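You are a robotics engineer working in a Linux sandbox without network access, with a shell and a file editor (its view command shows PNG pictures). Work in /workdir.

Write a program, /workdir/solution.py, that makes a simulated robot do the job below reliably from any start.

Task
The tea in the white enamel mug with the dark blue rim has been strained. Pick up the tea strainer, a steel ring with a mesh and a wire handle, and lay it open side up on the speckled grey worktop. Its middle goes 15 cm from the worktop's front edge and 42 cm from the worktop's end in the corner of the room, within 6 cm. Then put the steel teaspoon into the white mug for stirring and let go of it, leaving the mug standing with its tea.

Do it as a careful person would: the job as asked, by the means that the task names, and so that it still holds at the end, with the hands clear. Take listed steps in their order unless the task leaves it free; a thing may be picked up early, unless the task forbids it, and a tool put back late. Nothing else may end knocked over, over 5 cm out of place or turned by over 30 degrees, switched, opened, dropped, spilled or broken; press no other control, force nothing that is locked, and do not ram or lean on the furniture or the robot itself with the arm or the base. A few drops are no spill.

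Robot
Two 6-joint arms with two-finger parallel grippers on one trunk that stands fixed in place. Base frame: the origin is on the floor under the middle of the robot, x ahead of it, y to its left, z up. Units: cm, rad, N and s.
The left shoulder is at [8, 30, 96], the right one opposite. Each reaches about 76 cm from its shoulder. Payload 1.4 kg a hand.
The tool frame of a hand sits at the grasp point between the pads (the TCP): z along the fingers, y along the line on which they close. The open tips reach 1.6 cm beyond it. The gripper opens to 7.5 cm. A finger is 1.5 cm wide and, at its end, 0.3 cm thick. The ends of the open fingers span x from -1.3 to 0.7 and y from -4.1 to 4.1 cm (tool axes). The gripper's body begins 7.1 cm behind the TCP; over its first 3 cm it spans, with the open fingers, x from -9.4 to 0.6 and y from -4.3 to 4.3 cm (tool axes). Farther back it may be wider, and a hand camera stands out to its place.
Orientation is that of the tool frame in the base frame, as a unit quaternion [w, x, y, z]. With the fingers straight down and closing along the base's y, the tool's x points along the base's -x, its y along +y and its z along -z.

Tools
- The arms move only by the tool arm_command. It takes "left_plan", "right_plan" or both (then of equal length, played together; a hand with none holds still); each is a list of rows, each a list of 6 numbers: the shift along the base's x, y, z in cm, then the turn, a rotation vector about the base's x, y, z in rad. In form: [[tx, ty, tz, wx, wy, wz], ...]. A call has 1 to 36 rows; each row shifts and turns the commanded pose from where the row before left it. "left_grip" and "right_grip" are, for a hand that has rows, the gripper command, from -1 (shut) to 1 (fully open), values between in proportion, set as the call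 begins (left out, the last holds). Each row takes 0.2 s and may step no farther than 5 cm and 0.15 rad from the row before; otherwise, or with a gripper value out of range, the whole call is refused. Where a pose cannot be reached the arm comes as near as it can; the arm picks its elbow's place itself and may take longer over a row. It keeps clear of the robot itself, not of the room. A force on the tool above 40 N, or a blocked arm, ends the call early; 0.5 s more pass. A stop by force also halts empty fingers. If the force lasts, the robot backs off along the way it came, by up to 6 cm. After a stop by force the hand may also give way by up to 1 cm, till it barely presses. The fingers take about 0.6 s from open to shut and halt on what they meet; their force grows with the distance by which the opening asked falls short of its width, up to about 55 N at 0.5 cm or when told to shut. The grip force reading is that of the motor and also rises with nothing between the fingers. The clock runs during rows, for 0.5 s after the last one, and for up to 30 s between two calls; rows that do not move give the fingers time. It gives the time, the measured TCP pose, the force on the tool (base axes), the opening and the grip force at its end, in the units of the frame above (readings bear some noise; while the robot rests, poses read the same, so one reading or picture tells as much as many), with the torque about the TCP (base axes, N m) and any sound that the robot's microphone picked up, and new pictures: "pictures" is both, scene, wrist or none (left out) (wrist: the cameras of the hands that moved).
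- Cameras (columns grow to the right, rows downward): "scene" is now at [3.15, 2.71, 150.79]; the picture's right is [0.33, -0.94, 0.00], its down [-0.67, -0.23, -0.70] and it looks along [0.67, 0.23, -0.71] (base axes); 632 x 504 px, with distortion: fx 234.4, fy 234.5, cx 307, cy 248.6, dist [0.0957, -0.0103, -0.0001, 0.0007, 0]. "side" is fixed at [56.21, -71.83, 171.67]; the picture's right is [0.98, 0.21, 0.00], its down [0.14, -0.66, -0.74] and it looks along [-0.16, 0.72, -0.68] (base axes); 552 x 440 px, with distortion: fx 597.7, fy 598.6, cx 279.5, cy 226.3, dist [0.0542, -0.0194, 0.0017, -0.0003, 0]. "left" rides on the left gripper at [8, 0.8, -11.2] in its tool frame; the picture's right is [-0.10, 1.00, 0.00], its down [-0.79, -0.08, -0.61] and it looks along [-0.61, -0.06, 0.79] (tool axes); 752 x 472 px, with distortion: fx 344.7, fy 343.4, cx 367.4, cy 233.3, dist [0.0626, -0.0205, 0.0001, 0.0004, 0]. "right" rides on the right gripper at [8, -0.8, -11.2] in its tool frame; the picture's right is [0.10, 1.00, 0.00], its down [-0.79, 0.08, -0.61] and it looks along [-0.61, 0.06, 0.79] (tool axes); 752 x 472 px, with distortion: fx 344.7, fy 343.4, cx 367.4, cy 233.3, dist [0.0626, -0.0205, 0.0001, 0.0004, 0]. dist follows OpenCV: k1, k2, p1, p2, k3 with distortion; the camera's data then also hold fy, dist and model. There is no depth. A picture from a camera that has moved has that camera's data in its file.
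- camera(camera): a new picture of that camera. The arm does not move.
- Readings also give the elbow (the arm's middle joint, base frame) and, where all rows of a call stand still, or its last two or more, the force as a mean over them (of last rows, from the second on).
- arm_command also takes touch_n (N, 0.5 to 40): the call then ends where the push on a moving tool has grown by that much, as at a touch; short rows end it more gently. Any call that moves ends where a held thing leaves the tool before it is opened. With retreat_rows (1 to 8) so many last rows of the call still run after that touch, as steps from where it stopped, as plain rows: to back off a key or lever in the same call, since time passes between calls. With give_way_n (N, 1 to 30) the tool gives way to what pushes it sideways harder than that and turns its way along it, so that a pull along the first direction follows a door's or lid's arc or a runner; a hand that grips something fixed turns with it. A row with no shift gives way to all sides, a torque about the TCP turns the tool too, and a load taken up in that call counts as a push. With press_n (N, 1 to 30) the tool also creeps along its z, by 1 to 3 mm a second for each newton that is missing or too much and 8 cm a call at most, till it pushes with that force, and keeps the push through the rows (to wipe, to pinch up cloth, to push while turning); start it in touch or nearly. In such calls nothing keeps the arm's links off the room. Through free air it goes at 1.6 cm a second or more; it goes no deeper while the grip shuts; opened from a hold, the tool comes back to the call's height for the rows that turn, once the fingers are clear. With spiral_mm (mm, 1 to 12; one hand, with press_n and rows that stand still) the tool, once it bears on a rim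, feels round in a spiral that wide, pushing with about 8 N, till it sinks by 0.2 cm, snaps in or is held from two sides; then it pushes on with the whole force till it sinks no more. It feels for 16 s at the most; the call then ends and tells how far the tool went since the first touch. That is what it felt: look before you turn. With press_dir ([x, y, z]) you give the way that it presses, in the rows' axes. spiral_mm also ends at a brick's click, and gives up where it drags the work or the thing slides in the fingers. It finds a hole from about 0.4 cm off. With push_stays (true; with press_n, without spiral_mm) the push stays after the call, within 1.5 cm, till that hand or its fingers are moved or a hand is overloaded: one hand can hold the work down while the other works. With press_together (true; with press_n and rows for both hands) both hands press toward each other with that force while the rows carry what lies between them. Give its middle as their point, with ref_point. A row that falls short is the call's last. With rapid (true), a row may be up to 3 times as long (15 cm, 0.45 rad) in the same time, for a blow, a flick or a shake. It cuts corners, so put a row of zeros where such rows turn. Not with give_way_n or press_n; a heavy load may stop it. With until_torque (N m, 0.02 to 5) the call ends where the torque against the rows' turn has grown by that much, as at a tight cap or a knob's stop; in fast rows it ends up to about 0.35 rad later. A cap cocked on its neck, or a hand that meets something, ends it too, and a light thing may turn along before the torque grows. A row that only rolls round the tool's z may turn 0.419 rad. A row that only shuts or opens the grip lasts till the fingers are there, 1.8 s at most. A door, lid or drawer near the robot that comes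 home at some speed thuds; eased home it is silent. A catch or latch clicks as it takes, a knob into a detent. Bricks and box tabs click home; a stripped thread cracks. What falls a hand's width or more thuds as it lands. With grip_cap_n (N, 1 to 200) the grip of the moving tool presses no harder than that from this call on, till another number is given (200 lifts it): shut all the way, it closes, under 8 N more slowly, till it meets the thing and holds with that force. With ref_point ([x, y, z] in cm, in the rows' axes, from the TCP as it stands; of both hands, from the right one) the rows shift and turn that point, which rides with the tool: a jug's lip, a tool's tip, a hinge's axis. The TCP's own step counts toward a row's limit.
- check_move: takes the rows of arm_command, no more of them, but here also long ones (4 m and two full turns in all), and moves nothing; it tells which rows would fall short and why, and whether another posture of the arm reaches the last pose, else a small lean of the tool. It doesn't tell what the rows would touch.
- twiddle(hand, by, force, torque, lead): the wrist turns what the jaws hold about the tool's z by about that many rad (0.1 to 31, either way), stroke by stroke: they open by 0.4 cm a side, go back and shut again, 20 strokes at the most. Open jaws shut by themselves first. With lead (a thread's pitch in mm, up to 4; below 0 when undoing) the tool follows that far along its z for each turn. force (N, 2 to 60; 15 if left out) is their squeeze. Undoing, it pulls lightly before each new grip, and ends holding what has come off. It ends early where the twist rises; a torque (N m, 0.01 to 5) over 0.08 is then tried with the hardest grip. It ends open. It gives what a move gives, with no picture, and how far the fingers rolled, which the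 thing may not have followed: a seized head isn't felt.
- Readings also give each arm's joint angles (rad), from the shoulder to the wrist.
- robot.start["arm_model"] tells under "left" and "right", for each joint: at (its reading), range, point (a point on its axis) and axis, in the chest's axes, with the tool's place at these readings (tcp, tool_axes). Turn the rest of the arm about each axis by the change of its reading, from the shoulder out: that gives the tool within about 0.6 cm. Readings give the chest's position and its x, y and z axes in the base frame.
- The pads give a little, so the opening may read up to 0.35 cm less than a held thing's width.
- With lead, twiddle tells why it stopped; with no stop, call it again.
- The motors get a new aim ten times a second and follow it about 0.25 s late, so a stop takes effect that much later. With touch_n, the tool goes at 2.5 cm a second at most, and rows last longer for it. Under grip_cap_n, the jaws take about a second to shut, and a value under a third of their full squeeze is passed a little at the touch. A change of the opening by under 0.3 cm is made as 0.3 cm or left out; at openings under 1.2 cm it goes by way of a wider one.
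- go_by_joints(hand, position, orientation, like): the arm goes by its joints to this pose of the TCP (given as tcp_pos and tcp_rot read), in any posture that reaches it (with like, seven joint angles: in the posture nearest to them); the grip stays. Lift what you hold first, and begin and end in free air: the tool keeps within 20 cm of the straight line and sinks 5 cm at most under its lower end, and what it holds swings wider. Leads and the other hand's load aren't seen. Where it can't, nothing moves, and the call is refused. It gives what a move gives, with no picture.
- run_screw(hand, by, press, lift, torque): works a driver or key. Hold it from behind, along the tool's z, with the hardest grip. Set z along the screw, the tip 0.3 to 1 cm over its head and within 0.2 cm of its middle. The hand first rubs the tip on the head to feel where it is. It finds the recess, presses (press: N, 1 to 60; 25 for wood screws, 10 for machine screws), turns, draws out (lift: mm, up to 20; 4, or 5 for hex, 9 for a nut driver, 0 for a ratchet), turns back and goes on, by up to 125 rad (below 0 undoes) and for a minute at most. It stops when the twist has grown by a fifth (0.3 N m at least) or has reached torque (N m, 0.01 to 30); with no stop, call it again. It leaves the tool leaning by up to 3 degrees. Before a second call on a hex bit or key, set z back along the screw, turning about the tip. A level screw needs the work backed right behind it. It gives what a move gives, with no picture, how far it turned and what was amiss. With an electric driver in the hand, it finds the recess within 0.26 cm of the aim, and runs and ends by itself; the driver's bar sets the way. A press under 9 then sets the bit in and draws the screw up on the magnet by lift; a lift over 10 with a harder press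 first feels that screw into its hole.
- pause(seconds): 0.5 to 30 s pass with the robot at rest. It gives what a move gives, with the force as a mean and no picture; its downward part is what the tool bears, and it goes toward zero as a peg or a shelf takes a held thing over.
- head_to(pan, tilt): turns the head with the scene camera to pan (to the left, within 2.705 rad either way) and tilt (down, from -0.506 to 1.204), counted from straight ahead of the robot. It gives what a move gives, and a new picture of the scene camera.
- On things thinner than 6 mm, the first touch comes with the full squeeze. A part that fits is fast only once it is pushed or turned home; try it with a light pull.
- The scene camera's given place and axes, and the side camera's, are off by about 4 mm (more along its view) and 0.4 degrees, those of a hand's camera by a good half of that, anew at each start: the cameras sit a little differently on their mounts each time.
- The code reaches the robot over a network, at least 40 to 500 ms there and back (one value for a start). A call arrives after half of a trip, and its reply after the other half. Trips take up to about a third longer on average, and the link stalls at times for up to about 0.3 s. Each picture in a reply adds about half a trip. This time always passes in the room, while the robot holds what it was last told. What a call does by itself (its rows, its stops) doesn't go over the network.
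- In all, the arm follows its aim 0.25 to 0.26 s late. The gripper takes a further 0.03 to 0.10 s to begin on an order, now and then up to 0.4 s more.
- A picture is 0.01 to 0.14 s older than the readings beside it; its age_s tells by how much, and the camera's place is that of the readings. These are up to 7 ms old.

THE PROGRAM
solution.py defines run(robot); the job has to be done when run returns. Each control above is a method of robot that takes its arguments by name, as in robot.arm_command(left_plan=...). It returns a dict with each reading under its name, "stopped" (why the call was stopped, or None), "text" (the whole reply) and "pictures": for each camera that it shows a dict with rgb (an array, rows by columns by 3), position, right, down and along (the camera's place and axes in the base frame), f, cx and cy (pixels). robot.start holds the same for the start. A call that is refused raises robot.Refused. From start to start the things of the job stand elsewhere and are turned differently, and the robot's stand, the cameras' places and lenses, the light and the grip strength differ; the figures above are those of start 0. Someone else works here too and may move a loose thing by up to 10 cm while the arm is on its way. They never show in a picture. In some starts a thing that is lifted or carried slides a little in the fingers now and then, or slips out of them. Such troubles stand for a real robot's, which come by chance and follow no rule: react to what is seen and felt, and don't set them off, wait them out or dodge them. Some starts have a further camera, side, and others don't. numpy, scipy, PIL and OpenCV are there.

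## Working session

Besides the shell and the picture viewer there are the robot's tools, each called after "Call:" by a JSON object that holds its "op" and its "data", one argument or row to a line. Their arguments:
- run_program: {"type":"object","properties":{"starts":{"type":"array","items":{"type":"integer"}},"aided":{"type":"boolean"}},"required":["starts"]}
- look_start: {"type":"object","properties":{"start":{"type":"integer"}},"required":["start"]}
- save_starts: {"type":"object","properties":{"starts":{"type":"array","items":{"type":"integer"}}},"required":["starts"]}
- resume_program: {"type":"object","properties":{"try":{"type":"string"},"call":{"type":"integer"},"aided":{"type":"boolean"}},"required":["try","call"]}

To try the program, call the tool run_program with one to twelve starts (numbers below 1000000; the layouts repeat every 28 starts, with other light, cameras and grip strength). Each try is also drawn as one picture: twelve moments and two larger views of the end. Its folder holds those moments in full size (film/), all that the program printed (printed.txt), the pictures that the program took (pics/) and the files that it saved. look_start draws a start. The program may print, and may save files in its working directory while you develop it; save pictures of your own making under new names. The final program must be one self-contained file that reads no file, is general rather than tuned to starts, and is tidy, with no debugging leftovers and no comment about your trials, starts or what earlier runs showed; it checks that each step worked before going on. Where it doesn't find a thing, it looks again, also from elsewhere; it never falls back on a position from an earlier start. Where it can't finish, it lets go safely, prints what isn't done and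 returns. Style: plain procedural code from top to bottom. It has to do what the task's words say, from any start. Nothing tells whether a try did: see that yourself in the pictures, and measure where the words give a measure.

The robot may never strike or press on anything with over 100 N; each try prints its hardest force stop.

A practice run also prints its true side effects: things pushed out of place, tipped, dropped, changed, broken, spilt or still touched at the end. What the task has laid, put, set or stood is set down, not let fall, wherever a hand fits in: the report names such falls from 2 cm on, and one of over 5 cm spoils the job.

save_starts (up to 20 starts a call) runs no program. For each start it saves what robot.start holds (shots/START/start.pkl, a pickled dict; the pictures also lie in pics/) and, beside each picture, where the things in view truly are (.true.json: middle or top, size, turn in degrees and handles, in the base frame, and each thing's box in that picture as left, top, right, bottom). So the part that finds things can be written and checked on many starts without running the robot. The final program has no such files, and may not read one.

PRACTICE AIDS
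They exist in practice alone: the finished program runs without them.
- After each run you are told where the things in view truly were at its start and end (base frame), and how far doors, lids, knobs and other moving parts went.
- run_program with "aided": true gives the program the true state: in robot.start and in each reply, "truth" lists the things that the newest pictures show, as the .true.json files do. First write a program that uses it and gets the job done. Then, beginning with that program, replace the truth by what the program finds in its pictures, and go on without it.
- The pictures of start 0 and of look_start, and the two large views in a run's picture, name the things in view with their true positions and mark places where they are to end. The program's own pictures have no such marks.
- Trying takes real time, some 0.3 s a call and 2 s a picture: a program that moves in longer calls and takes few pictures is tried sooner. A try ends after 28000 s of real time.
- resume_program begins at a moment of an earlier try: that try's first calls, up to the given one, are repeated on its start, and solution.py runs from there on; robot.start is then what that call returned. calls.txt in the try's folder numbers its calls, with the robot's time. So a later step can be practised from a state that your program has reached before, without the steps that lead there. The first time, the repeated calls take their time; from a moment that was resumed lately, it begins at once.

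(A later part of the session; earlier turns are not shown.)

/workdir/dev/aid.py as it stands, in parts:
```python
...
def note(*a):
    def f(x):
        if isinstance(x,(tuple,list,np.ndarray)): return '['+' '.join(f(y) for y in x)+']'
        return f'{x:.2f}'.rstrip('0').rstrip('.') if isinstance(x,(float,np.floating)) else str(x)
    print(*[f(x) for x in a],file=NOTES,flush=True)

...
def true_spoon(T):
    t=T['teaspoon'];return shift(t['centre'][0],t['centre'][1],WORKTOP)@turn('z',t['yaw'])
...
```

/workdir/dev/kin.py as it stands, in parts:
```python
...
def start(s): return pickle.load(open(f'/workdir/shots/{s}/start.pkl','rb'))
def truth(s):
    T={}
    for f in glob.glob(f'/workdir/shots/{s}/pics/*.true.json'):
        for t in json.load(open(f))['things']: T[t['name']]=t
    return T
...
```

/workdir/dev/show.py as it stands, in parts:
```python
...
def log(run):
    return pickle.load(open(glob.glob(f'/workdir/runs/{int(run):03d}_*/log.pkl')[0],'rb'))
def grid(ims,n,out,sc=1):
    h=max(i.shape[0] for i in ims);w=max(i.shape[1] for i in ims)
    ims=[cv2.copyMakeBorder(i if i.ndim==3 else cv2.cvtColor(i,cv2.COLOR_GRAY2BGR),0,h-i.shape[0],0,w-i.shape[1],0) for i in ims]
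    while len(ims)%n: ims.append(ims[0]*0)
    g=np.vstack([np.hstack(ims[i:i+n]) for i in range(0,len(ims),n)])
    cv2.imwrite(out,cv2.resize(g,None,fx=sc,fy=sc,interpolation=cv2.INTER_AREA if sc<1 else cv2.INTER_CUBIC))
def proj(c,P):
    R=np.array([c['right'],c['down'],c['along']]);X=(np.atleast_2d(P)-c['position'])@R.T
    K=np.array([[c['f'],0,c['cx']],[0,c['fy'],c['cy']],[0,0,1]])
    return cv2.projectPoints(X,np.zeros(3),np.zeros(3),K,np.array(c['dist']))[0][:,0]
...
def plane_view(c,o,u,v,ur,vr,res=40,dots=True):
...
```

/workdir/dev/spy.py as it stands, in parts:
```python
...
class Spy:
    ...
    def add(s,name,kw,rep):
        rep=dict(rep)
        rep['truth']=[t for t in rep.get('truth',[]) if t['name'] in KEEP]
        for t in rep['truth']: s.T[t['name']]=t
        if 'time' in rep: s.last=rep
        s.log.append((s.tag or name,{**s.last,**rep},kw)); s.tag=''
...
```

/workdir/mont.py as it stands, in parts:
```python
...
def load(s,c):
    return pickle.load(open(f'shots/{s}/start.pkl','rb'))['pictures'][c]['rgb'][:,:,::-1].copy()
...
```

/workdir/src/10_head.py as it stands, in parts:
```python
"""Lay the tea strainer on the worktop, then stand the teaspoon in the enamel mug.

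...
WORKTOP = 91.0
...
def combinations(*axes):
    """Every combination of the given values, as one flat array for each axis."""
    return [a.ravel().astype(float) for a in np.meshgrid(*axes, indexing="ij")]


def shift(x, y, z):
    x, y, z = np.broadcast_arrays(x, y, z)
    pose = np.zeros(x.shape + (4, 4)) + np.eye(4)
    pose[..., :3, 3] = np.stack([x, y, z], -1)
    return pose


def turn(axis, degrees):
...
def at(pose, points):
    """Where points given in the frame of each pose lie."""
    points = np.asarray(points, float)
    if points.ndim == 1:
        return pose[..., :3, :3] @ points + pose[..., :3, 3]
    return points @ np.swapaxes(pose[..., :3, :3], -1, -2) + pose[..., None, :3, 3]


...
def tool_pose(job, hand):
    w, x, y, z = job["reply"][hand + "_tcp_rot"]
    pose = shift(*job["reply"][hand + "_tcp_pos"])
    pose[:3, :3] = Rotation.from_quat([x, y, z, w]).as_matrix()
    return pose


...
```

View /workdir/v/a.png

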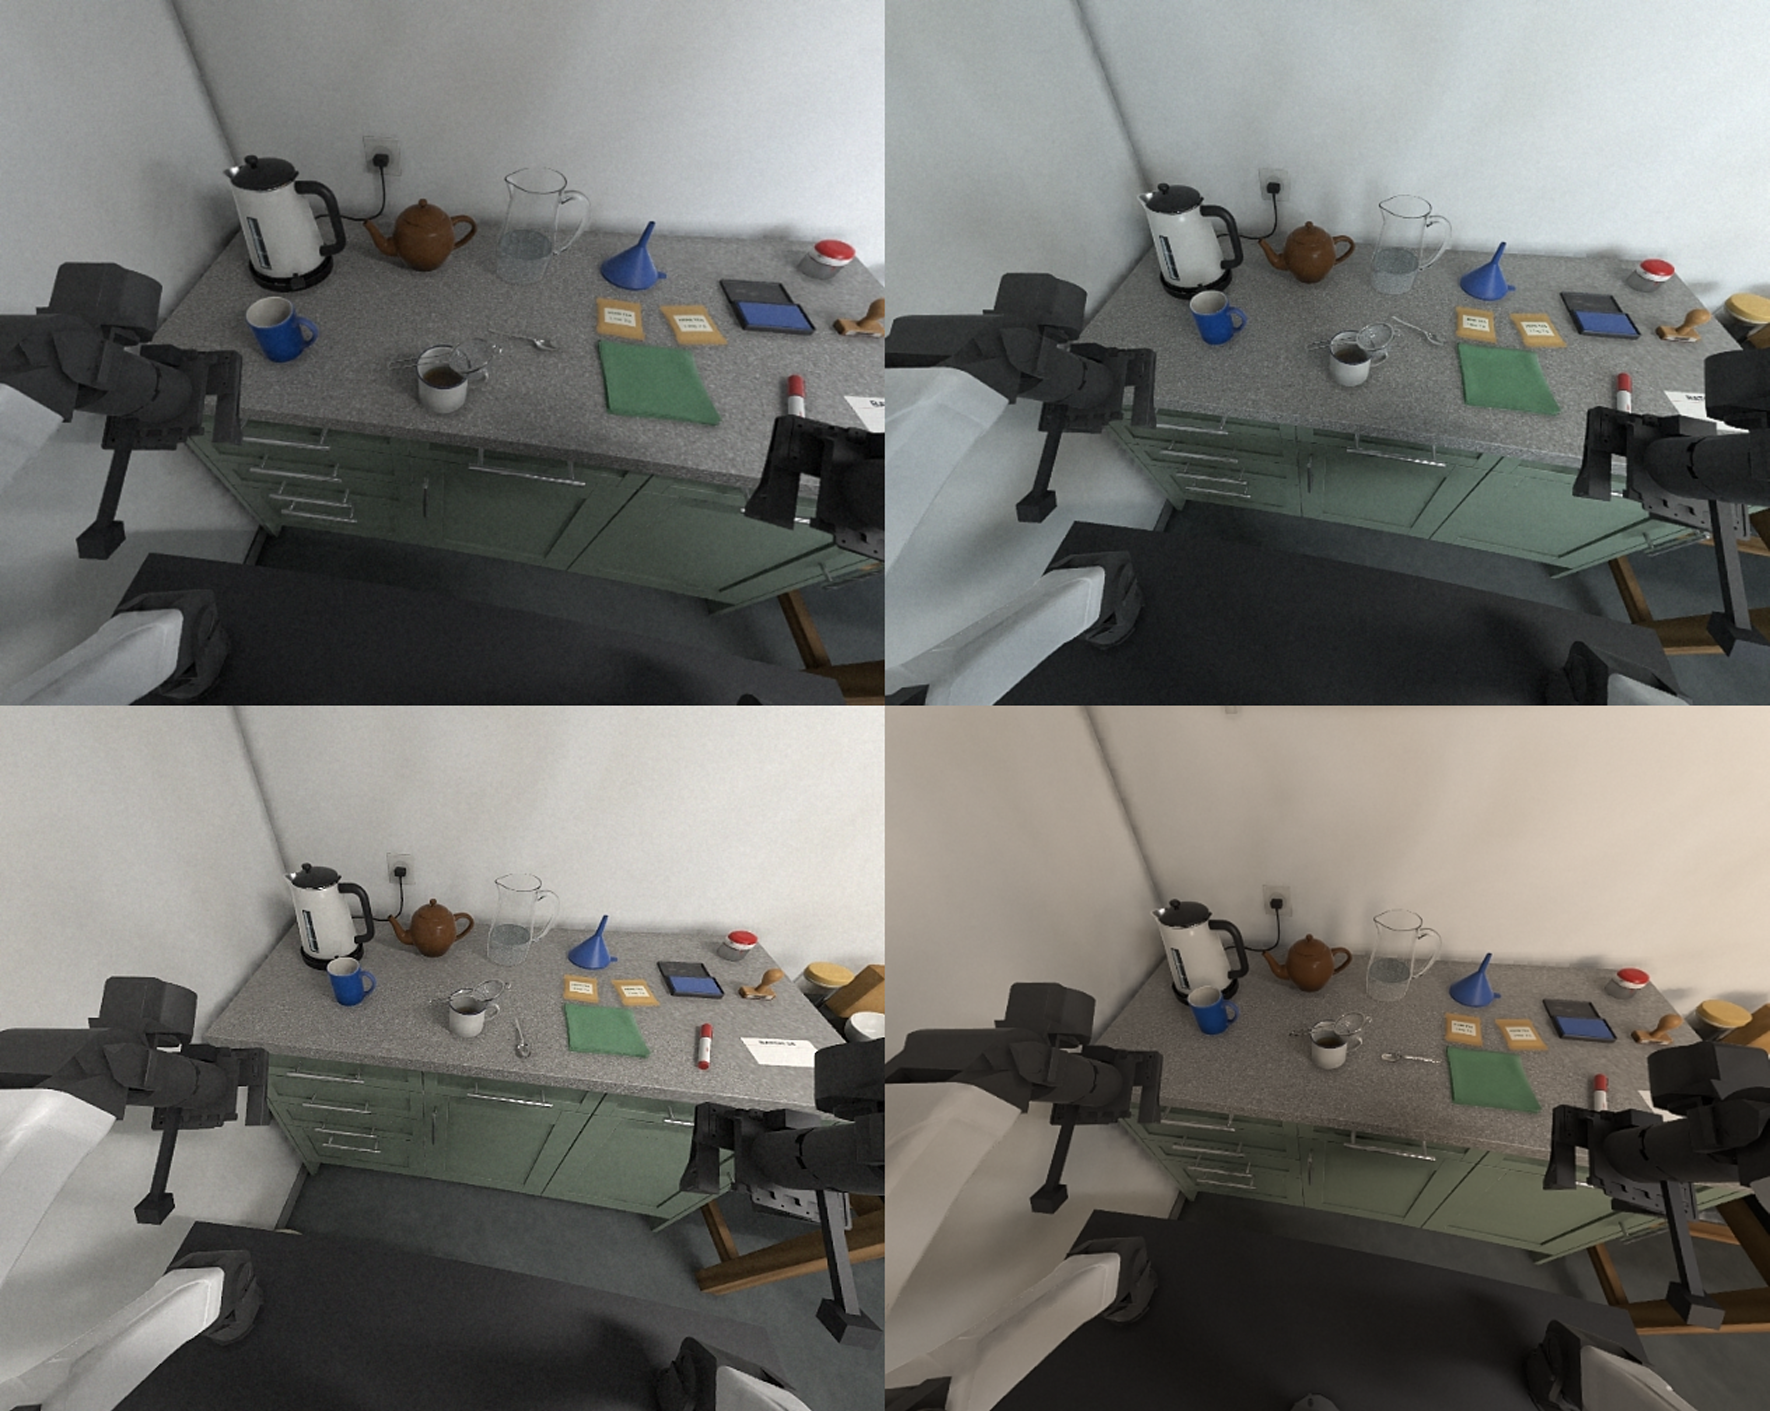

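```bash
cd /workdir; cat > dev/data.py <<'E'
import sys,glob,pickle,json,re; sys.path.insert(0,'/workdir/dev')
import numpy as np
from kin import start,truth
def logs(pattern='*'):
    for f in sorted(glob.glob(f'/workdir/runs/{pattern}/log.pkl')):
        yield f.split('/')[-2].replace('_start',':').lstrip('0'),pickle.load(open(f,'rb'))
def pictures(tags,pattern='00[56]*',cams=('scene','left','right')):
    for name,L in logs(pattern):
        T={}
        for i,(t,r,c) in enumerate(L):
            T={**T,**{x['name']:x for x in r.get('truth',[])}}
            for cam,p in r['pictures'].items():
                if t in tags and cam in cams: yield f'{name}:{i}:{t}',cam,p,T,r
def shots():
    for s in sorted(int(f.split('/')[-1]) for f in glob.glob('/workdir/shots/*')):
        r=start(s); yield f'{s}','scene',r['pictures']['scene'],truth(s),r
E
cat > dev/t4.py <<'E'
import sys; sys.path.insert(0,'dev')
from show import *
from data import *
import itertools
rows=[];rows2=[]
for n,cam,p,T,r in itertools.chain(pictures(['survey']),shots()):
    top=T['store unit worktop']['top'];fr=top[0]-30;end=top[1]+70
    a=plane_view(p,[fr,0,91],[1,0,0],[0,1,0],(-8,6),(-20,20),10,False).astype(float)
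    b=plane_view(p,[fr,end,91],[0,1,0],[1,0,0],(-8,8),(15,55),10,False).astype(float)
    la=np.log(a+8);g=np.median(la[...,1]-(la[...,0]+la[...,2])/2,0);d=np.gradient(g)
    l=np.median(np.gradient(np.log(b.mean(2)+8),axis=1),0)
    print(n,'green %.2f grey %.2f edge %.1f | end %.1f %.3f'%(g[10:30].mean(),g[-30:].mean(),np.argmin(cv2.GaussianBlur(d[None],(0,0),4))/10-8,np.argmax(l)/10-8,l.max()))
    rows.append(np.hstack([a,b]).astype(np.uint8))
grid(rows[:12],6,'v/a.png',1)
E
python3 dev/t4.py
```

```text
5:1:4:survey green 0.11 grey 0.03 edge -2.9 | end 1.7 0.017
5:3:4:survey green 0.09 grey 0.01 edge -2.7 | end -0.5 0.018
6:11:4:survey green 0.10 grey 0.03 edge -3.2 | end 2.0 0.028
6:13:4:survey green 0.10 grey 0.02 edge -2.4 | end 2.1 0.019
6:17:4:survey green 0.11 grey 0.01 edge -3.6 | end 0.8 0.027
6:2:4:survey green 0.09 grey 0.01 edge -3.5 | end 0.8 0.030
6:21:4:survey green 0.10 grey 0.01 edge -2.9 | end 1.7 0.027
6:23:4:survey green 0.11 grey 0.01 edge -3.4 | end 2.4 0.024
6:3:4:survey green 0.09 grey 0.00 edge -2.7 | end -0.5 0.016
6:5:4:survey green 0.09 grey 0.01 edge -3.3 | end 2.0 0.013
0 green 0.11 grey 0.03 edge -3.3 | end -0.5 0.013
1 green 0.12 grey 0.03 edge -3.1 | end 2.0 0.020
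2 green 0.09 grey 0.01 edge -3.6 | end 0.9 0.017
3 green 0.09 grey 0.00 edge -2.8 | end -0.6 0.031
4 green 0.12 grey 0.04 edge -3.9 | end 0.4 0.021
5 green 0.09 grey 0.00 edge -3.4 | end 3.0 0.016
6 green 0.11 grey 0.02 edge -3.3 | end 2.0 0.025
7 green 0.10 grey 0.01 edge -3.8 | end 2.4 0.017
8 green 0.10 grey 0.01 edge -2.8 | end -7.5 0.003
9 green 0.12 grey 0.03 edge -3.8 | end 1.1 0.017
10 green 0.11 grey 0.02 edge -3.7 | end 0.3 0.017
11 green 0.10 grey 0.03 edge -3.2 | end 2.0 0.024
12 green 0.08 grey -0.00 edge -2.3 | end 0.2 0.034
13 green 0.10 grey 0.01 edge -2.3 | end 1.9 0.020
14 green 0.12 grey 0.02 edge -4.4 | end -1.6 0.027
15 green 0.09 grey 0.01 edge -2.5 | end 0.2 0.011
16 green 0.10 grey 0.02 edge -3.1 | end -4.0 0.003
17 green 0.11 grey 0.01 edge -3.5 | end 0.6 0.022
18 green 0.08 grey -0.00 edge -2.9 | end 0.7 0.017
19 green 0.11 grey 0.02 edge -3.5 | end 1.2 0.016
20 green 0.08 grey 0.01 edge -2.6 | end 0.4 0.019
21 green 0.09 grey 0.01 edge -2.8 | end 2.0 0.021
22 green 0.11 grey 0.02 edge -3.6 | end -0.1 0.023
23 green 0.10 grey 0.01 edge -3.2 | end 4.1 0.019
24 green 0.10 grey 0.01 edge -2.9 | end 1.3 0.020
25 green 0.10 grey 0.02 edge -3.0 | end 2.8 0.016
26 green 0.10 grey 0.02 edge -2.3 | end 1.7 0.028
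27 green 0.11 grey 0.03 edge -3.2 | end 0.3 0.027
```

View /workdir/v/a.png

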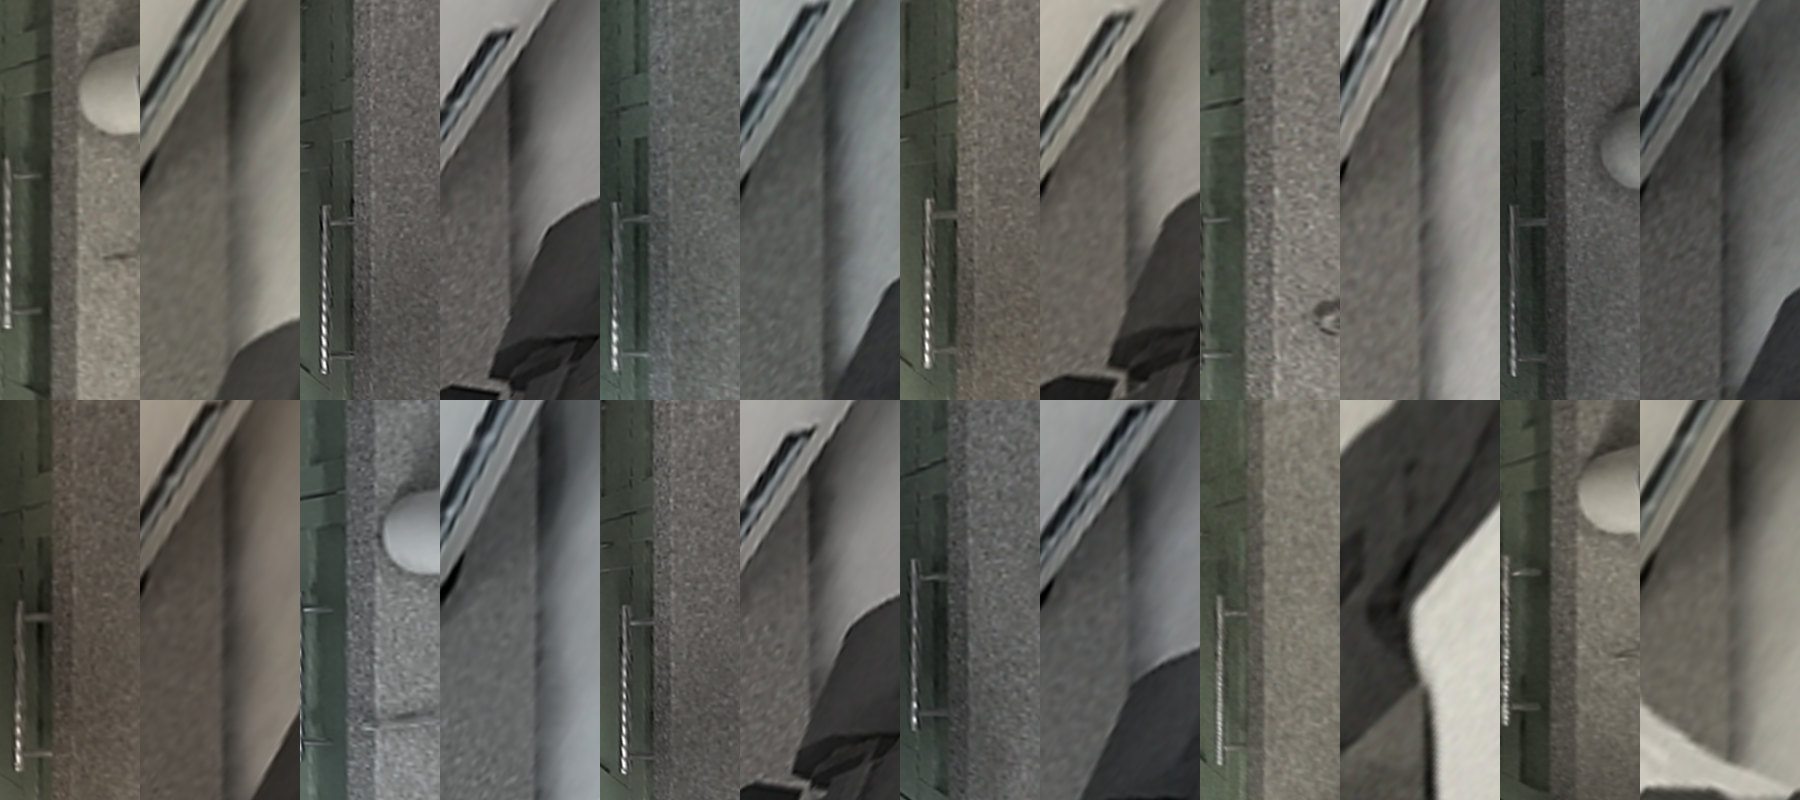

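```bash
cd /workdir; cat > src/20_see.py <<'E'


# ---------------------------------------------------------------- pictures

DIRECTIONS = 16


def view_of(picture, zoom=1):
    """A picture freed of distortion, as brightness and white-balanced tint (both logarithmic), with its projection."""
    lens = np.array([[picture["f"], 0, picture["cx"]], [0, picture.get("fy", picture["f"]), picture["cy"]], [0, 0, 1.0]])
    zoomed = np.diag([zoom, zoom, 1.0]) @ lens
    size = tuple(int(zoom * n) for n in picture["rgb"].shape[1::-1])
    source = cv2.initUndistortRectifyMap(lens, np.array(picture.get("dist", [0.0] * 5)), None, zoomed, size, cv2.CV_32FC1)
    colour = cv2.remap(np.log(picture["rgb"].astype(np.float32) + 10), *source, cv2.INTER_CUBIC,
                       borderMode=cv2.BORDER_REPLICATE)
    tint = colour - colour.mean(-1, keepdims=True)
    axes = np.array([picture[name] for name in ("right", "down", "along")], float)
    eye = np.array(picture["position"], float)
    return {"light": colour.mean(-1), "tint": tint - np.median(tint[::4, ::4], (0, 1)), "eye": eye, "zoom": zoom,
            "matrix": zoomed @ np.c_[axes, -axes @ eye], "hidden": np.zeros(colour.shape[:2], np.uint8)}


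def pixels(view, points):
    flat = points @ view["matrix"][:, :3].T + view["matrix"][:, 3]
    return flat[..., :2] / np.maximum(flat[..., 2:], 0.1)


def seen_at(view, image, x, y, z):
    """What an image of this view holds at a two-dimensional array of points; NaN outside it."""
    where = pixels(view, np.stack(np.broadcast_arrays(x, y, z), -1)).astype(np.float32)
    return cv2.remap(image, where, None, cv2.INTER_LINEAR, borderValue=(np.nan,) * 3)


def hide_gripper(view, tool, opening):
    """Marks the part of a hand camera's view that its own gripper covers."""
    body = np.stack(combinations([-9.4, 0.8], [-4.5, 4.5], [-6.4, -10.0]), -1)
    wedge = np.array([[0.7, -0.05, 1.7], [0.7, 0.4, 1.7], [0.7, 1.0, -1.5], [0.7, 2.8, -5.6], [0.7, 2.8, -7.0],
                      [0.7, -0.05, -7.0], [-7.0, -0.1, -7.0], [-7.0, -0.1, -5.5]])
    for corners in [body] + [(wedge + [0, opening / 2, 0]) * [1, side, 1] for side in (-1, 1)]:
        hull = cv2.convexHull(pixels(view, at(tool, corners)).astype(np.int32))
        cv2.fillConvexPoly(view["hidden"], hull, 1)
    view["hidden"] = cv2.dilate(view["hidden"], np.ones((11, 11), np.uint8))


def edge_maps(view):
    """For each direction, how much each pixel speaks for (up to 1) or against an edge or line running that way."""
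    across, along = 0.55 + 0.55 * view["zoom"], 4.0
    rows, columns = np.mgrid[-10:11, -10:11]
    energy = []
    for angle in np.arange(DIRECTIONS) * np.pi / DIRECTIONS:
        a = (columns * np.cos(angle) + rows * np.sin(angle)) / along
        b = (rows * np.cos(angle) - columns * np.sin(angle)) / across
        bell = np.exp(-(a * a + b * b) / 2)
        step, line = b * bell, (b * b - np.average(b * b, weights=bell)) * bell * 0.7
        energy.append(cv2.magnitude(*(cv2.filter2D(view["light"], -1, kernel / bell.sum()) for kernel in (step, line))))
    maps = np.array([layer / (0.003 + np.exp(cv2.blur(np.log(layer + 0.002), (41, 41)))) for layer in energy])
    maps = maps / (0.6 + 0.4 * maps.mean(0))
    maps = np.minimum(np.log(0.35 + 0.65 * maps), 1.0) * (view["hidden"] == 0)
    maps[:, [0, -1]] = maps[:, :, [0, -1]] = 0
    return maps
E
cat > dev/lib.py <<'E'
import sys,time; sys.path.insert(0,'/workdir/dev')
from data import *
from show import grid
for _f in ('src/10_head.py','src/20_see.py','src/25_find.py','src/30_plan.py','dev/aid.py'):
    try: exec(compile(open('/workdir/'+_f).read(),_f,'exec'))
    except FileNotFoundError: pass
def mkview(cam,p,r):
    v=view_of(p,2 if cam=='scene' else 1)
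    if cam!='scene': hide_gripper(v,tool_pose({'reply':r},cam),r[cam+'_opening'])
    return v
def bgr(v): return np.clip(np.exp(v['light'][...,None]+v['tint'])*150/np.exp(np.percentile(v['light'],70))-10,0,255).astype(np.uint8)[...,::-1].copy()
E
cat > dev/t4.py <<'E'
from lib import *
ims=[]
for n,cam,p,T,r in list(pictures(['p_high','s_at'],'006_start2'))[:2]+list(pictures(['p_at'],'006_start21'))[:1]+list(pictures(['laid'],'006_start21')):
    t=time.time();v=mkview(cam,p,r);m=edge_maps(v);print(time.time()-t,m.mean(),m.std())
    im=bgr(v);cv2.drawContours(im,cv2.findContours(v['hidden'],0,1)[0],-1,(0,0,255))
    h=cv2.cvtColor(np.dstack([m.argmax(0)*180/16,np.full(m.shape[1:],200),np.clip(m.max(0),0,1)**2*255]).astype(np.uint8),cv2.COLOR_HSV2BGR)
    if cam=='scene': ims+=[x[250:722,250:1002] for x in (im,h)]
    else: ims+=[im[::-1,::-1],h[::-1,::-1]]
grid(ims,2,'v/a.png',1)
E
python3 dev/t4.py
```

```text
0.39656519889831543 -0.2147144 0.3960473
0.37629008293151855 -0.17032582 0.34961015
0.35271668434143066 -0.20860764 0.34188247
1.3539695739746094 -0.37808618 0.41591045
```

View /workdir/v/a.png

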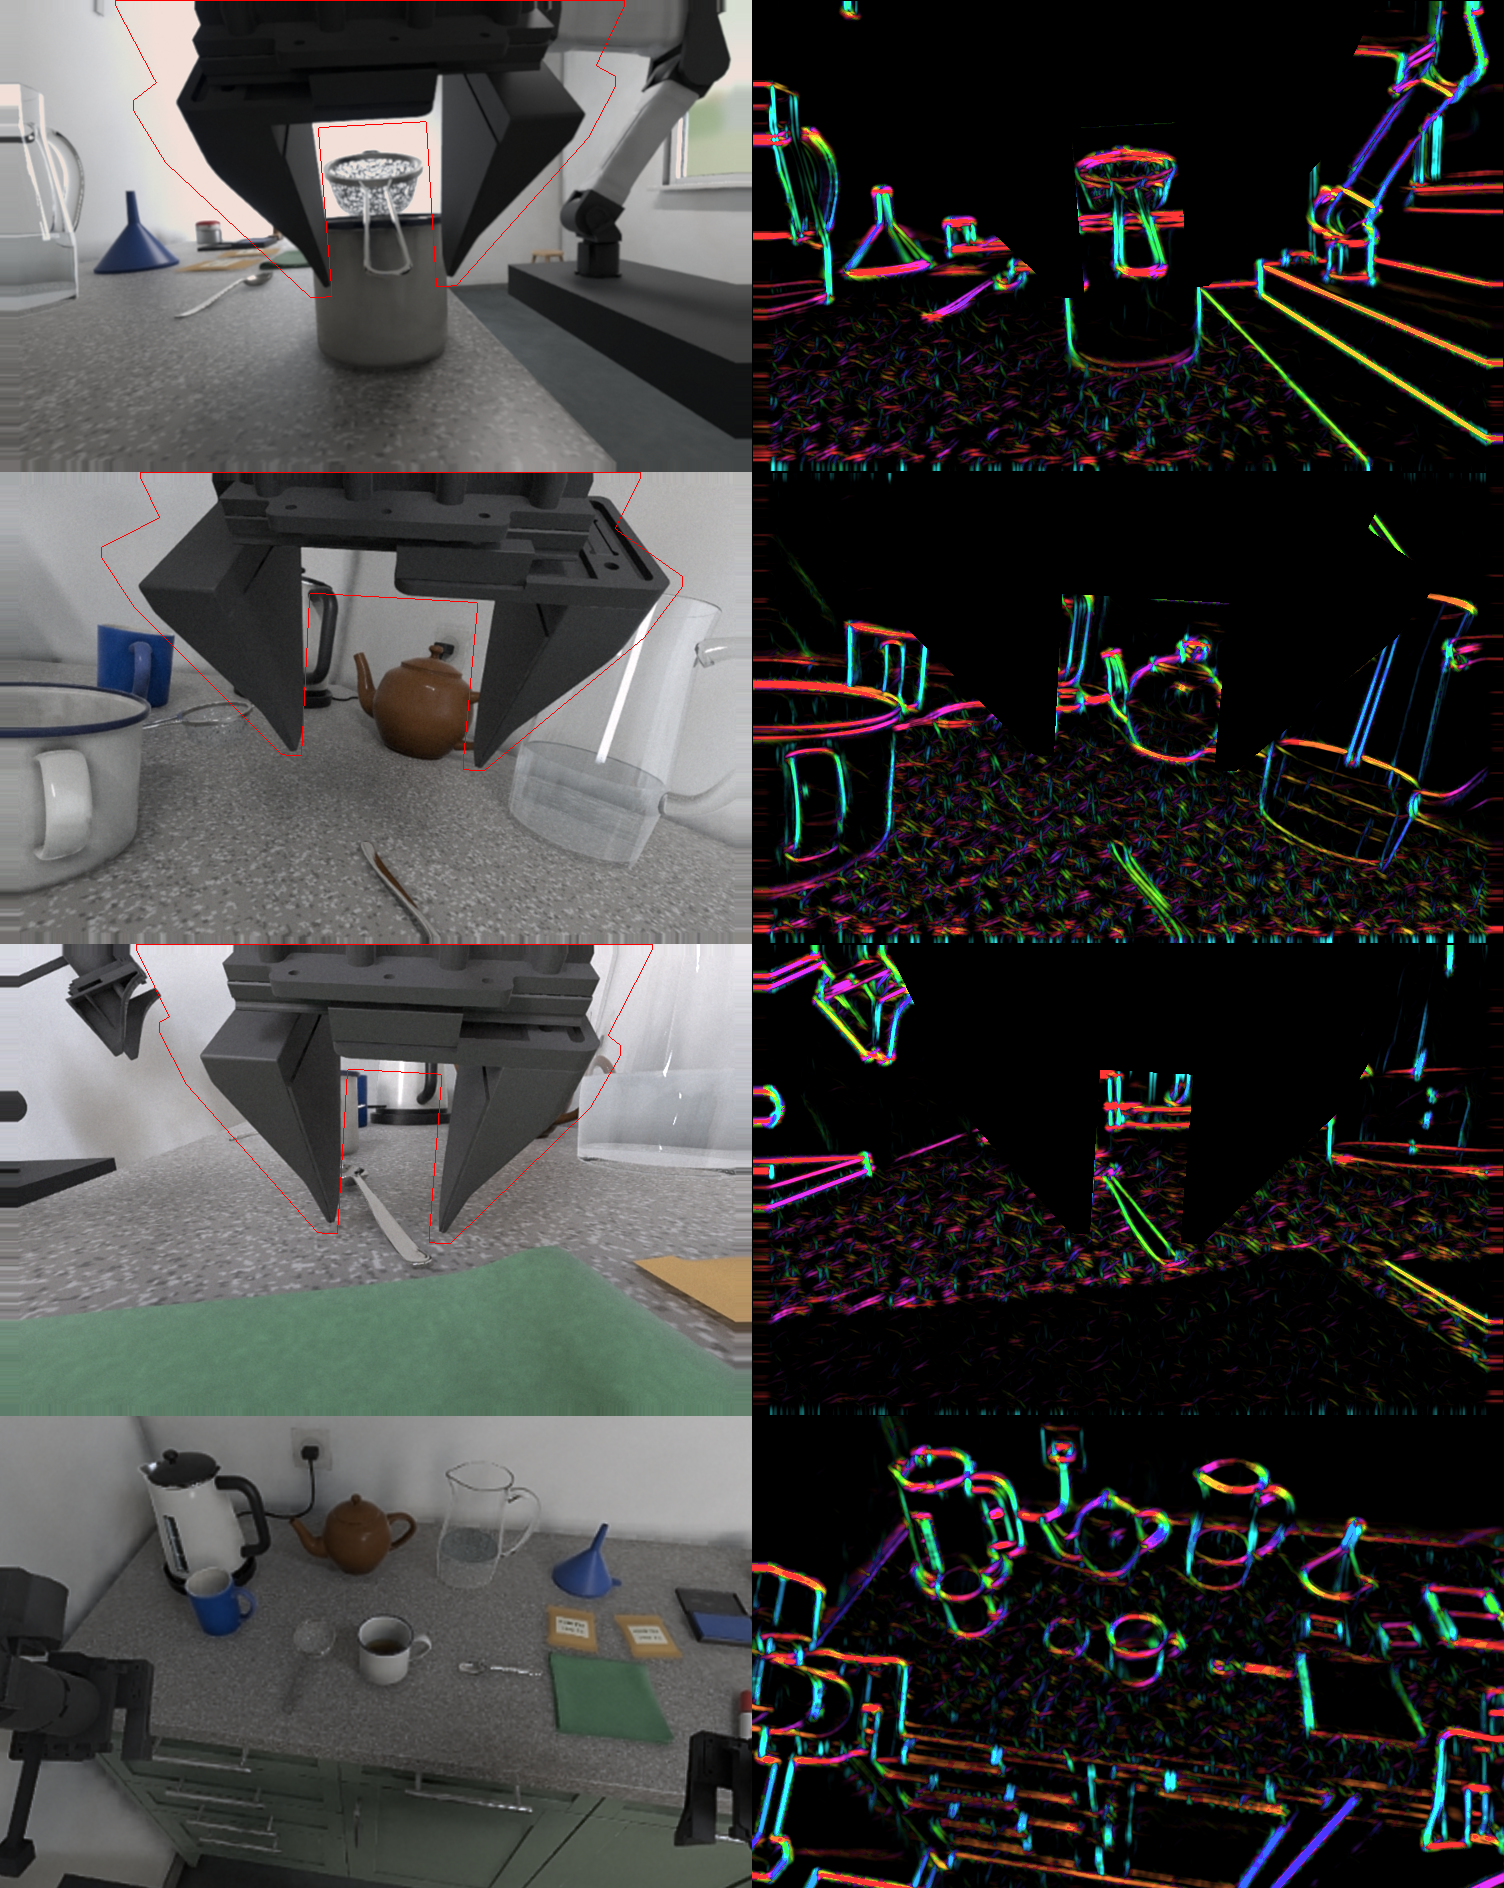

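```bash
cd /workdir; python3 - <<'E'
s=open('src/20_see.py').read()
s=s.replace('''    return {"light": colour.mean(-1), "tint": tint - np.median(tint[::4, ::4], (0, 1)), "eye": eye, "zoom": zoom,
            "matrix": zoomed @ np.c_[axes, -axes @ eye], "hidden": np.zeros(colour.shape[:2], np.uint8)}''',
'''    outside = cv2.remap(np.zeros(picture["rgb"].shape[:2], np.uint8), *source, cv2.INTER_NEAREST, borderValue=1)
    return {"light": colour.mean(-1), "tint": tint - np.median(tint[::4, ::4], (0, 1)), "eye": eye, "zoom": zoom,
            "matrix": zoomed @ np.c_[axes, -axes @ eye], "hidden": outside}''')
s=s.replace('''    maps = maps / (0.6 + 0.4 * maps.mean(0))
    maps = np.minimum(np.log(0.35 + 0.65 * maps), 1.0) * (view["hidden"] == 0)
''','''    strongest = cv2.dilate(maps.max(0), np.ones((5, 5), np.uint8))
    maps = (maps - 0.7 - 0.4 * maps.mean(0)) / (2 + 0.85 * strongest) * (view["hidden"] == 0)
''')
s=s.replace("[0.7, 1.0, -1.5], [0.7, 2.8, -5.6], [0.7, 2.8, -7.0]","[0.7, 2.3, -5.6], [0.7, 2.3, -7.5]")
s+='''

def match(view, outline, poses):
    """How well the picture bears out an outline (pairs of points) at each pose: about 0 by chance, 1 at best."""
    if "edges" not in view:
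        view["edges"] = edge_maps(view)
    height, width = view["light"].shape
    ends = np.c_[outline.reshape(-1, 3), np.ones(2 * len(outline))].T.astype(np.float32)
    scores = []
    for first in range(0, len(poses), 2000):
        flat = (view["matrix"] @ poses[first:first + 2000]).astype(np.float32).reshape(-1, 4) @ ends
        depth = np.maximum(flat[2::3], 0.1)
        u, v = flat[0::3] / depth, flat[1::3] / depth
        direction = np.rint(np.arctan2(v[:, 1::2] - v[:, ::2], u[:, 1::2] - u[:, ::2]) * (DIRECTIONS / np.pi))
        column = np.clip((u[:, 1::2] + u[:, ::2] + 1) / 2, 0, width - 1).astype(int)
        row = np.clip((v[:, 1::2] + v[:, ::2] + 1) / 2, 0, height - 1).astype(int)
        scores.append(view["edges"][direction.astype(int) % DIRECTIONS, row, column].mean(1))
    return np.concatenate(scores)


def best_of(rate, low, high, count):
    """The values between low and high that rate highest: many random tries, then breeding of the best."""
    dice = np.random.default_rng(0)
    values = dice.uniform(low, high, (count, len(low)))
    rating = rate(values)
    for size in np.geomspace(800, 100, 50).astype(int):
        best = np.argsort(-rating)[:size]
        values, rating = values[best], rating[best]
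        stride = 10 ** dice.uniform(-2.0, 0.0, (size, 1)) * (dice.random(values.shape) < 0.8)
        bred = np.clip(values + stride * (dice.permutation(values) - dice.permutation(values)), low, high)
        bred_rating = rate(bred)
        better = bred_rating > rating
        values[better], rating[better] = bred[better], bred_rating[better]
    return values[np.argmax(rating)]


def nudged(pose, values):
    """The pose shifted by the first three values and turned, about its own x and y and the upright, by the last."""
    x, y, z, roll, pitch, yaw = np.moveaxis(values, -1, 0)
    origin = pose[:3, 3]
    return (shift(origin[0] + x, origin[1] + y, origin[2] + z) @ turn("z", yaw) @ (shift(*-origin) @ pose)
            @ turn("y", pitch) @ turn("x", roll))


def fit(view, outline, guess, doubt, count=30000):
    """The pose near guess that the picture bears out best, and its match. doubt is a spread for each value of nudged."""
    doubt = np.array(doubt, float)
    values = best_of(lambda v: match(view, outline, nudged(guess, v * doubt)) - 0.004 * (v * v).sum(1),
                     [-2.5] * 6, [2.5] * 6, count)
    pose = nudged(guess, values * doubt)
    return pose, match(view, outline, pose[None])[0]


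# ---------------------------------------------------------------- outlines of the things

def strokes(points, length):
    """A line through points, cut into pieces of about that length."""
    points = np.array(points, float)
    way = np.r_[0, np.cumsum(np.linalg.norm(np.diff(points, axis=0), axis=1))]
    stations = np.linspace(0, way[-1], max(2, round(way[-1] / length) + 1))
    points = np.stack([np.interp(stations, way, axis) for axis in points.T], -1)
    return np.stack([points[:-1], points[1:]], 1)


def arc(radius, z, start=0.0, end=360.0):
    angles = np.radians(np.linspace(start, end, 60))
    return np.stack([radius * np.cos(angles), radius * np.sin(angles), np.full(60, z)], -1)


def flanks(pieces, radius, eye):
    """Both edges of a round rod along the pieces, as seen from eye."""
    sideways = np.cross(pieces[:, 1] - pieces[:, 0], pieces.mean(1) - eye)
    sideways *= radius / np.linalg.norm(sideways, axis=1, keepdims=True)
    return np.concatenate([pieces + sideways[:, None], pieces - sideways[:, None]])


def mug_outline(eye):
    """Rim, sides and the near half of the foot, for an eye given in the mug's frame."""
    facing = np.degrees(np.arctan2(eye[1], eye[0]))
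    return np.concatenate([flanks(strokes(arc(M[0], M[1]), 0.8), M[2], eye),
                           flanks(strokes([[0, 0, 1.0], [0, 0, 7.0]], 0.8), M[3], eye),
                           strokes(arc(M[4], M[5], facing - 70, facing + 70), 0.8)])


def strainer_outline(eye):
    half = np.array([[-3.1, R[0], 0], [R[1], R[2], 0], [R[3], R[4], R[5]], [R[6], R[7], R[5]], [R[8], 0, R[5]]])
    return np.concatenate([flanks(strokes(arc(R[9], R[10]), 0.8), R[11], eye),
                           flanks(strokes(np.r_[half, half[-2::-1] * [1, -1, 1]], 0.6), R[12], eye)])


def spoon_outline():
    return strokes(np.r_[SPOON_EDGE, SPOON_EDGE[-2::-1] * [1, -1, 1]], 0.35)

M = [4.1, 7.8, 0.2, 4.1, 3.9, 0.15]
R = [0.9, -5.1, 0.6, -13.0, 0.8, 0.0, -13.5, 0.55, -13.7, 3.12, 0.0, 0.13, 0.08]
SPOON_EDGE = np.array([[-7, -6.7, -6, -5, -4, -2, 0, 2, 2.6, 3.2, 4, 4.8, 5.6, 6.3, 6.8, 7],
                       [0, .3, .45, .43, .38, .29, .23, .22, .4, 1.0, 1.35, 1.45, 1.33, 1.0, .55, 0],
                       [.4, .35, .25, .2, .28, .68, 1.1, 1.3, 1.3, 1.25, 1.2, 1.1, 1.0, .95, .9, .9]]).T
'''
open('src/20_see.py','w').write(s)
E
cat >> dev/lib.py <<'E'
def true_mug(T):
    m=T['enamel mug'];a=np.radians(m['yaw']);return shift(m['centre'][0]-1.6*np.cos(a),m['centre'][1]-1.6*np.sin(a),WORKTOP)
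def eye_in(v,pose): return at(np.linalg.inv(pose),v['eye'])
def tile(v,items,label,size=300,flip=None,margin=1.25):
    pts=[pixels(v,at(p,o.reshape(-1,3))).reshape(-1,2,2) for o,p,c in items]
    H,W=v['light'].shape
    a=np.clip(np.concatenate([q.reshape(-1,2) for q in pts]),0,[W,H]);c=(a.min(0)+a.max(0))/2;k=size/max(60,np.ptp(a,axis=0).max()*margin)
    if v['zoom']==1: k=-k
    A=np.array([[k,0,size/2-k*c[0]],[0,k,size/2-k*c[1]]]);im=cv2.warpAffine(bgr(v),A,(size,size),flags=cv2.INTER_CUBIC)
    for q,(o,p,col) in zip(pts,items):
        for m in np.clip(q.mean(1)*k+A[:,2],-99,999): cv2.circle(im,(int(m[0]*8),int(m[1]*8)),6,col,-1,cv2.LINE_AA,3)
    cv2.putText(im,label,(2,13),0,.45,(0,255,255),1);return im
def dev(a,b):
    d=np.linalg.inv(a)@b;return np.r_[d[:3,3],np.degrees(Rotation.from_matrix(d[:3,:3]).as_rotvec())].round(1)
E
cat > dev/t4.py <<'E'
from lib import *
ims=[];seen=set();out=[]
for n,cam,p,T,r in pictures(['p_hover','p_at']):
    key=(n.split(':')[1],n.split(':')[3],cam)
    if key in seen or T['teaspoon']['centre'][2]<80: continue
    seen.add(key);v=mkview(cam,p,r);S=true_spoon(T);t=time.time()
    P,s=fit(v,spoon_outline(),S,[1,1,.8,2,3,4]);note(n,s,dev(S,P),time.time()-t)
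    ims.append(tile(v,[(spoon_outline(),P,(0,0,255))],f'{n} {s:.2f}'));out.append((n,P))
pickle.dump(out,open('v/spoonfits.pkl','wb'))
grid(ims,6,'v/a.png',1)
E
python3 dev/t4.py
```

```text
5:1:28:p_hover 0.26 [-1.5 -0.3 1.1 -3.6 -0.2 -2.2] 0.47
5:1:33:p_at 0.22 [-1.2 -0.3 0.9 -0.8 -1.6 -1] 0.42
5:3:26:p_hover 0.26 [1.1 0.6 0.3 -0.9 1.8 3.3] 0.41
5:3:37:p_at 0.36 [1.7 1.5 0.8 -3 1.9 4] 0.42
6:11:30:p_hover 0.33 [-2.2 -0.1 -0.7 1.9 1.1 0.4] 0.41
6:11:35:p_at 0.33 [-0.8 -0 0.7 -1 -5.7 0.8] 0.44
6:11:48:p_hover 0.33 [1.2 -0.1 -0.3 -2 0.1 -1.7] 0.41
6:11:53:p_at 0.34 [0.9 0.2 -0.9 0.9 4.8 -0.9] 0.4
6:13:28:p_hover 0.3 [-0.4 -0.2 -0 -1.5 0.7 2.3] 0.39
6:13:32:p_at 0.26 [-0.2 -0.1 0.3 2.6 2.1 2.7] 0.41
6:17:29:p_hover 0.24 [-1.8 -0.1 0.4 1.6 3.3 -1.7] 0.43
6:17:33:p_at 0.27 [-0.9 -0.7 -0.1 -0.5 -4 3.5] 0.42
6:17:46:p_hover 0.36 [0.9 0.8 -1.5 2.8 0.2 0.1] 0.42
6:17:50:p_at 0.33 [-0.5 0.5 -0.6 -0.5 -0.2 0.3] 0.42
6:2:28:p_hover 0.23 [1.1 0.4 -0.6 -1.6 -2.4 3.1] 0.42
6:2:32:p_at 0.26 [-0.8 1.1 -1.2 -3.3 -4.9 0.5] 0.48
6:21:28:p_hover 0.31 [-0.5 0 0.6 -0.7 1.5 -0.4] 0.45
6:21:33:p_at 0.3 [-0.5 -0.1 1.2 -1 0.1 0] 0.45
6:23:30:p_hover 0.35 [-0.4 -0.6 -0.8 -2.4 0.5 0.6] 0.45
6:23:34:p_at 0.4 [-0 -0.4 -0.7 -4.3 5.2 0.5] 0.44
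6:5:30:p_hover 0.32 [-0.5 -0.2 -0.9 -0.4 -1.6 -0.5] 0.43
6:5:35:p_at 0.32 [-0.7 -0.1 -0.8 -0.9 -0.3 -1.1] 0.42
```

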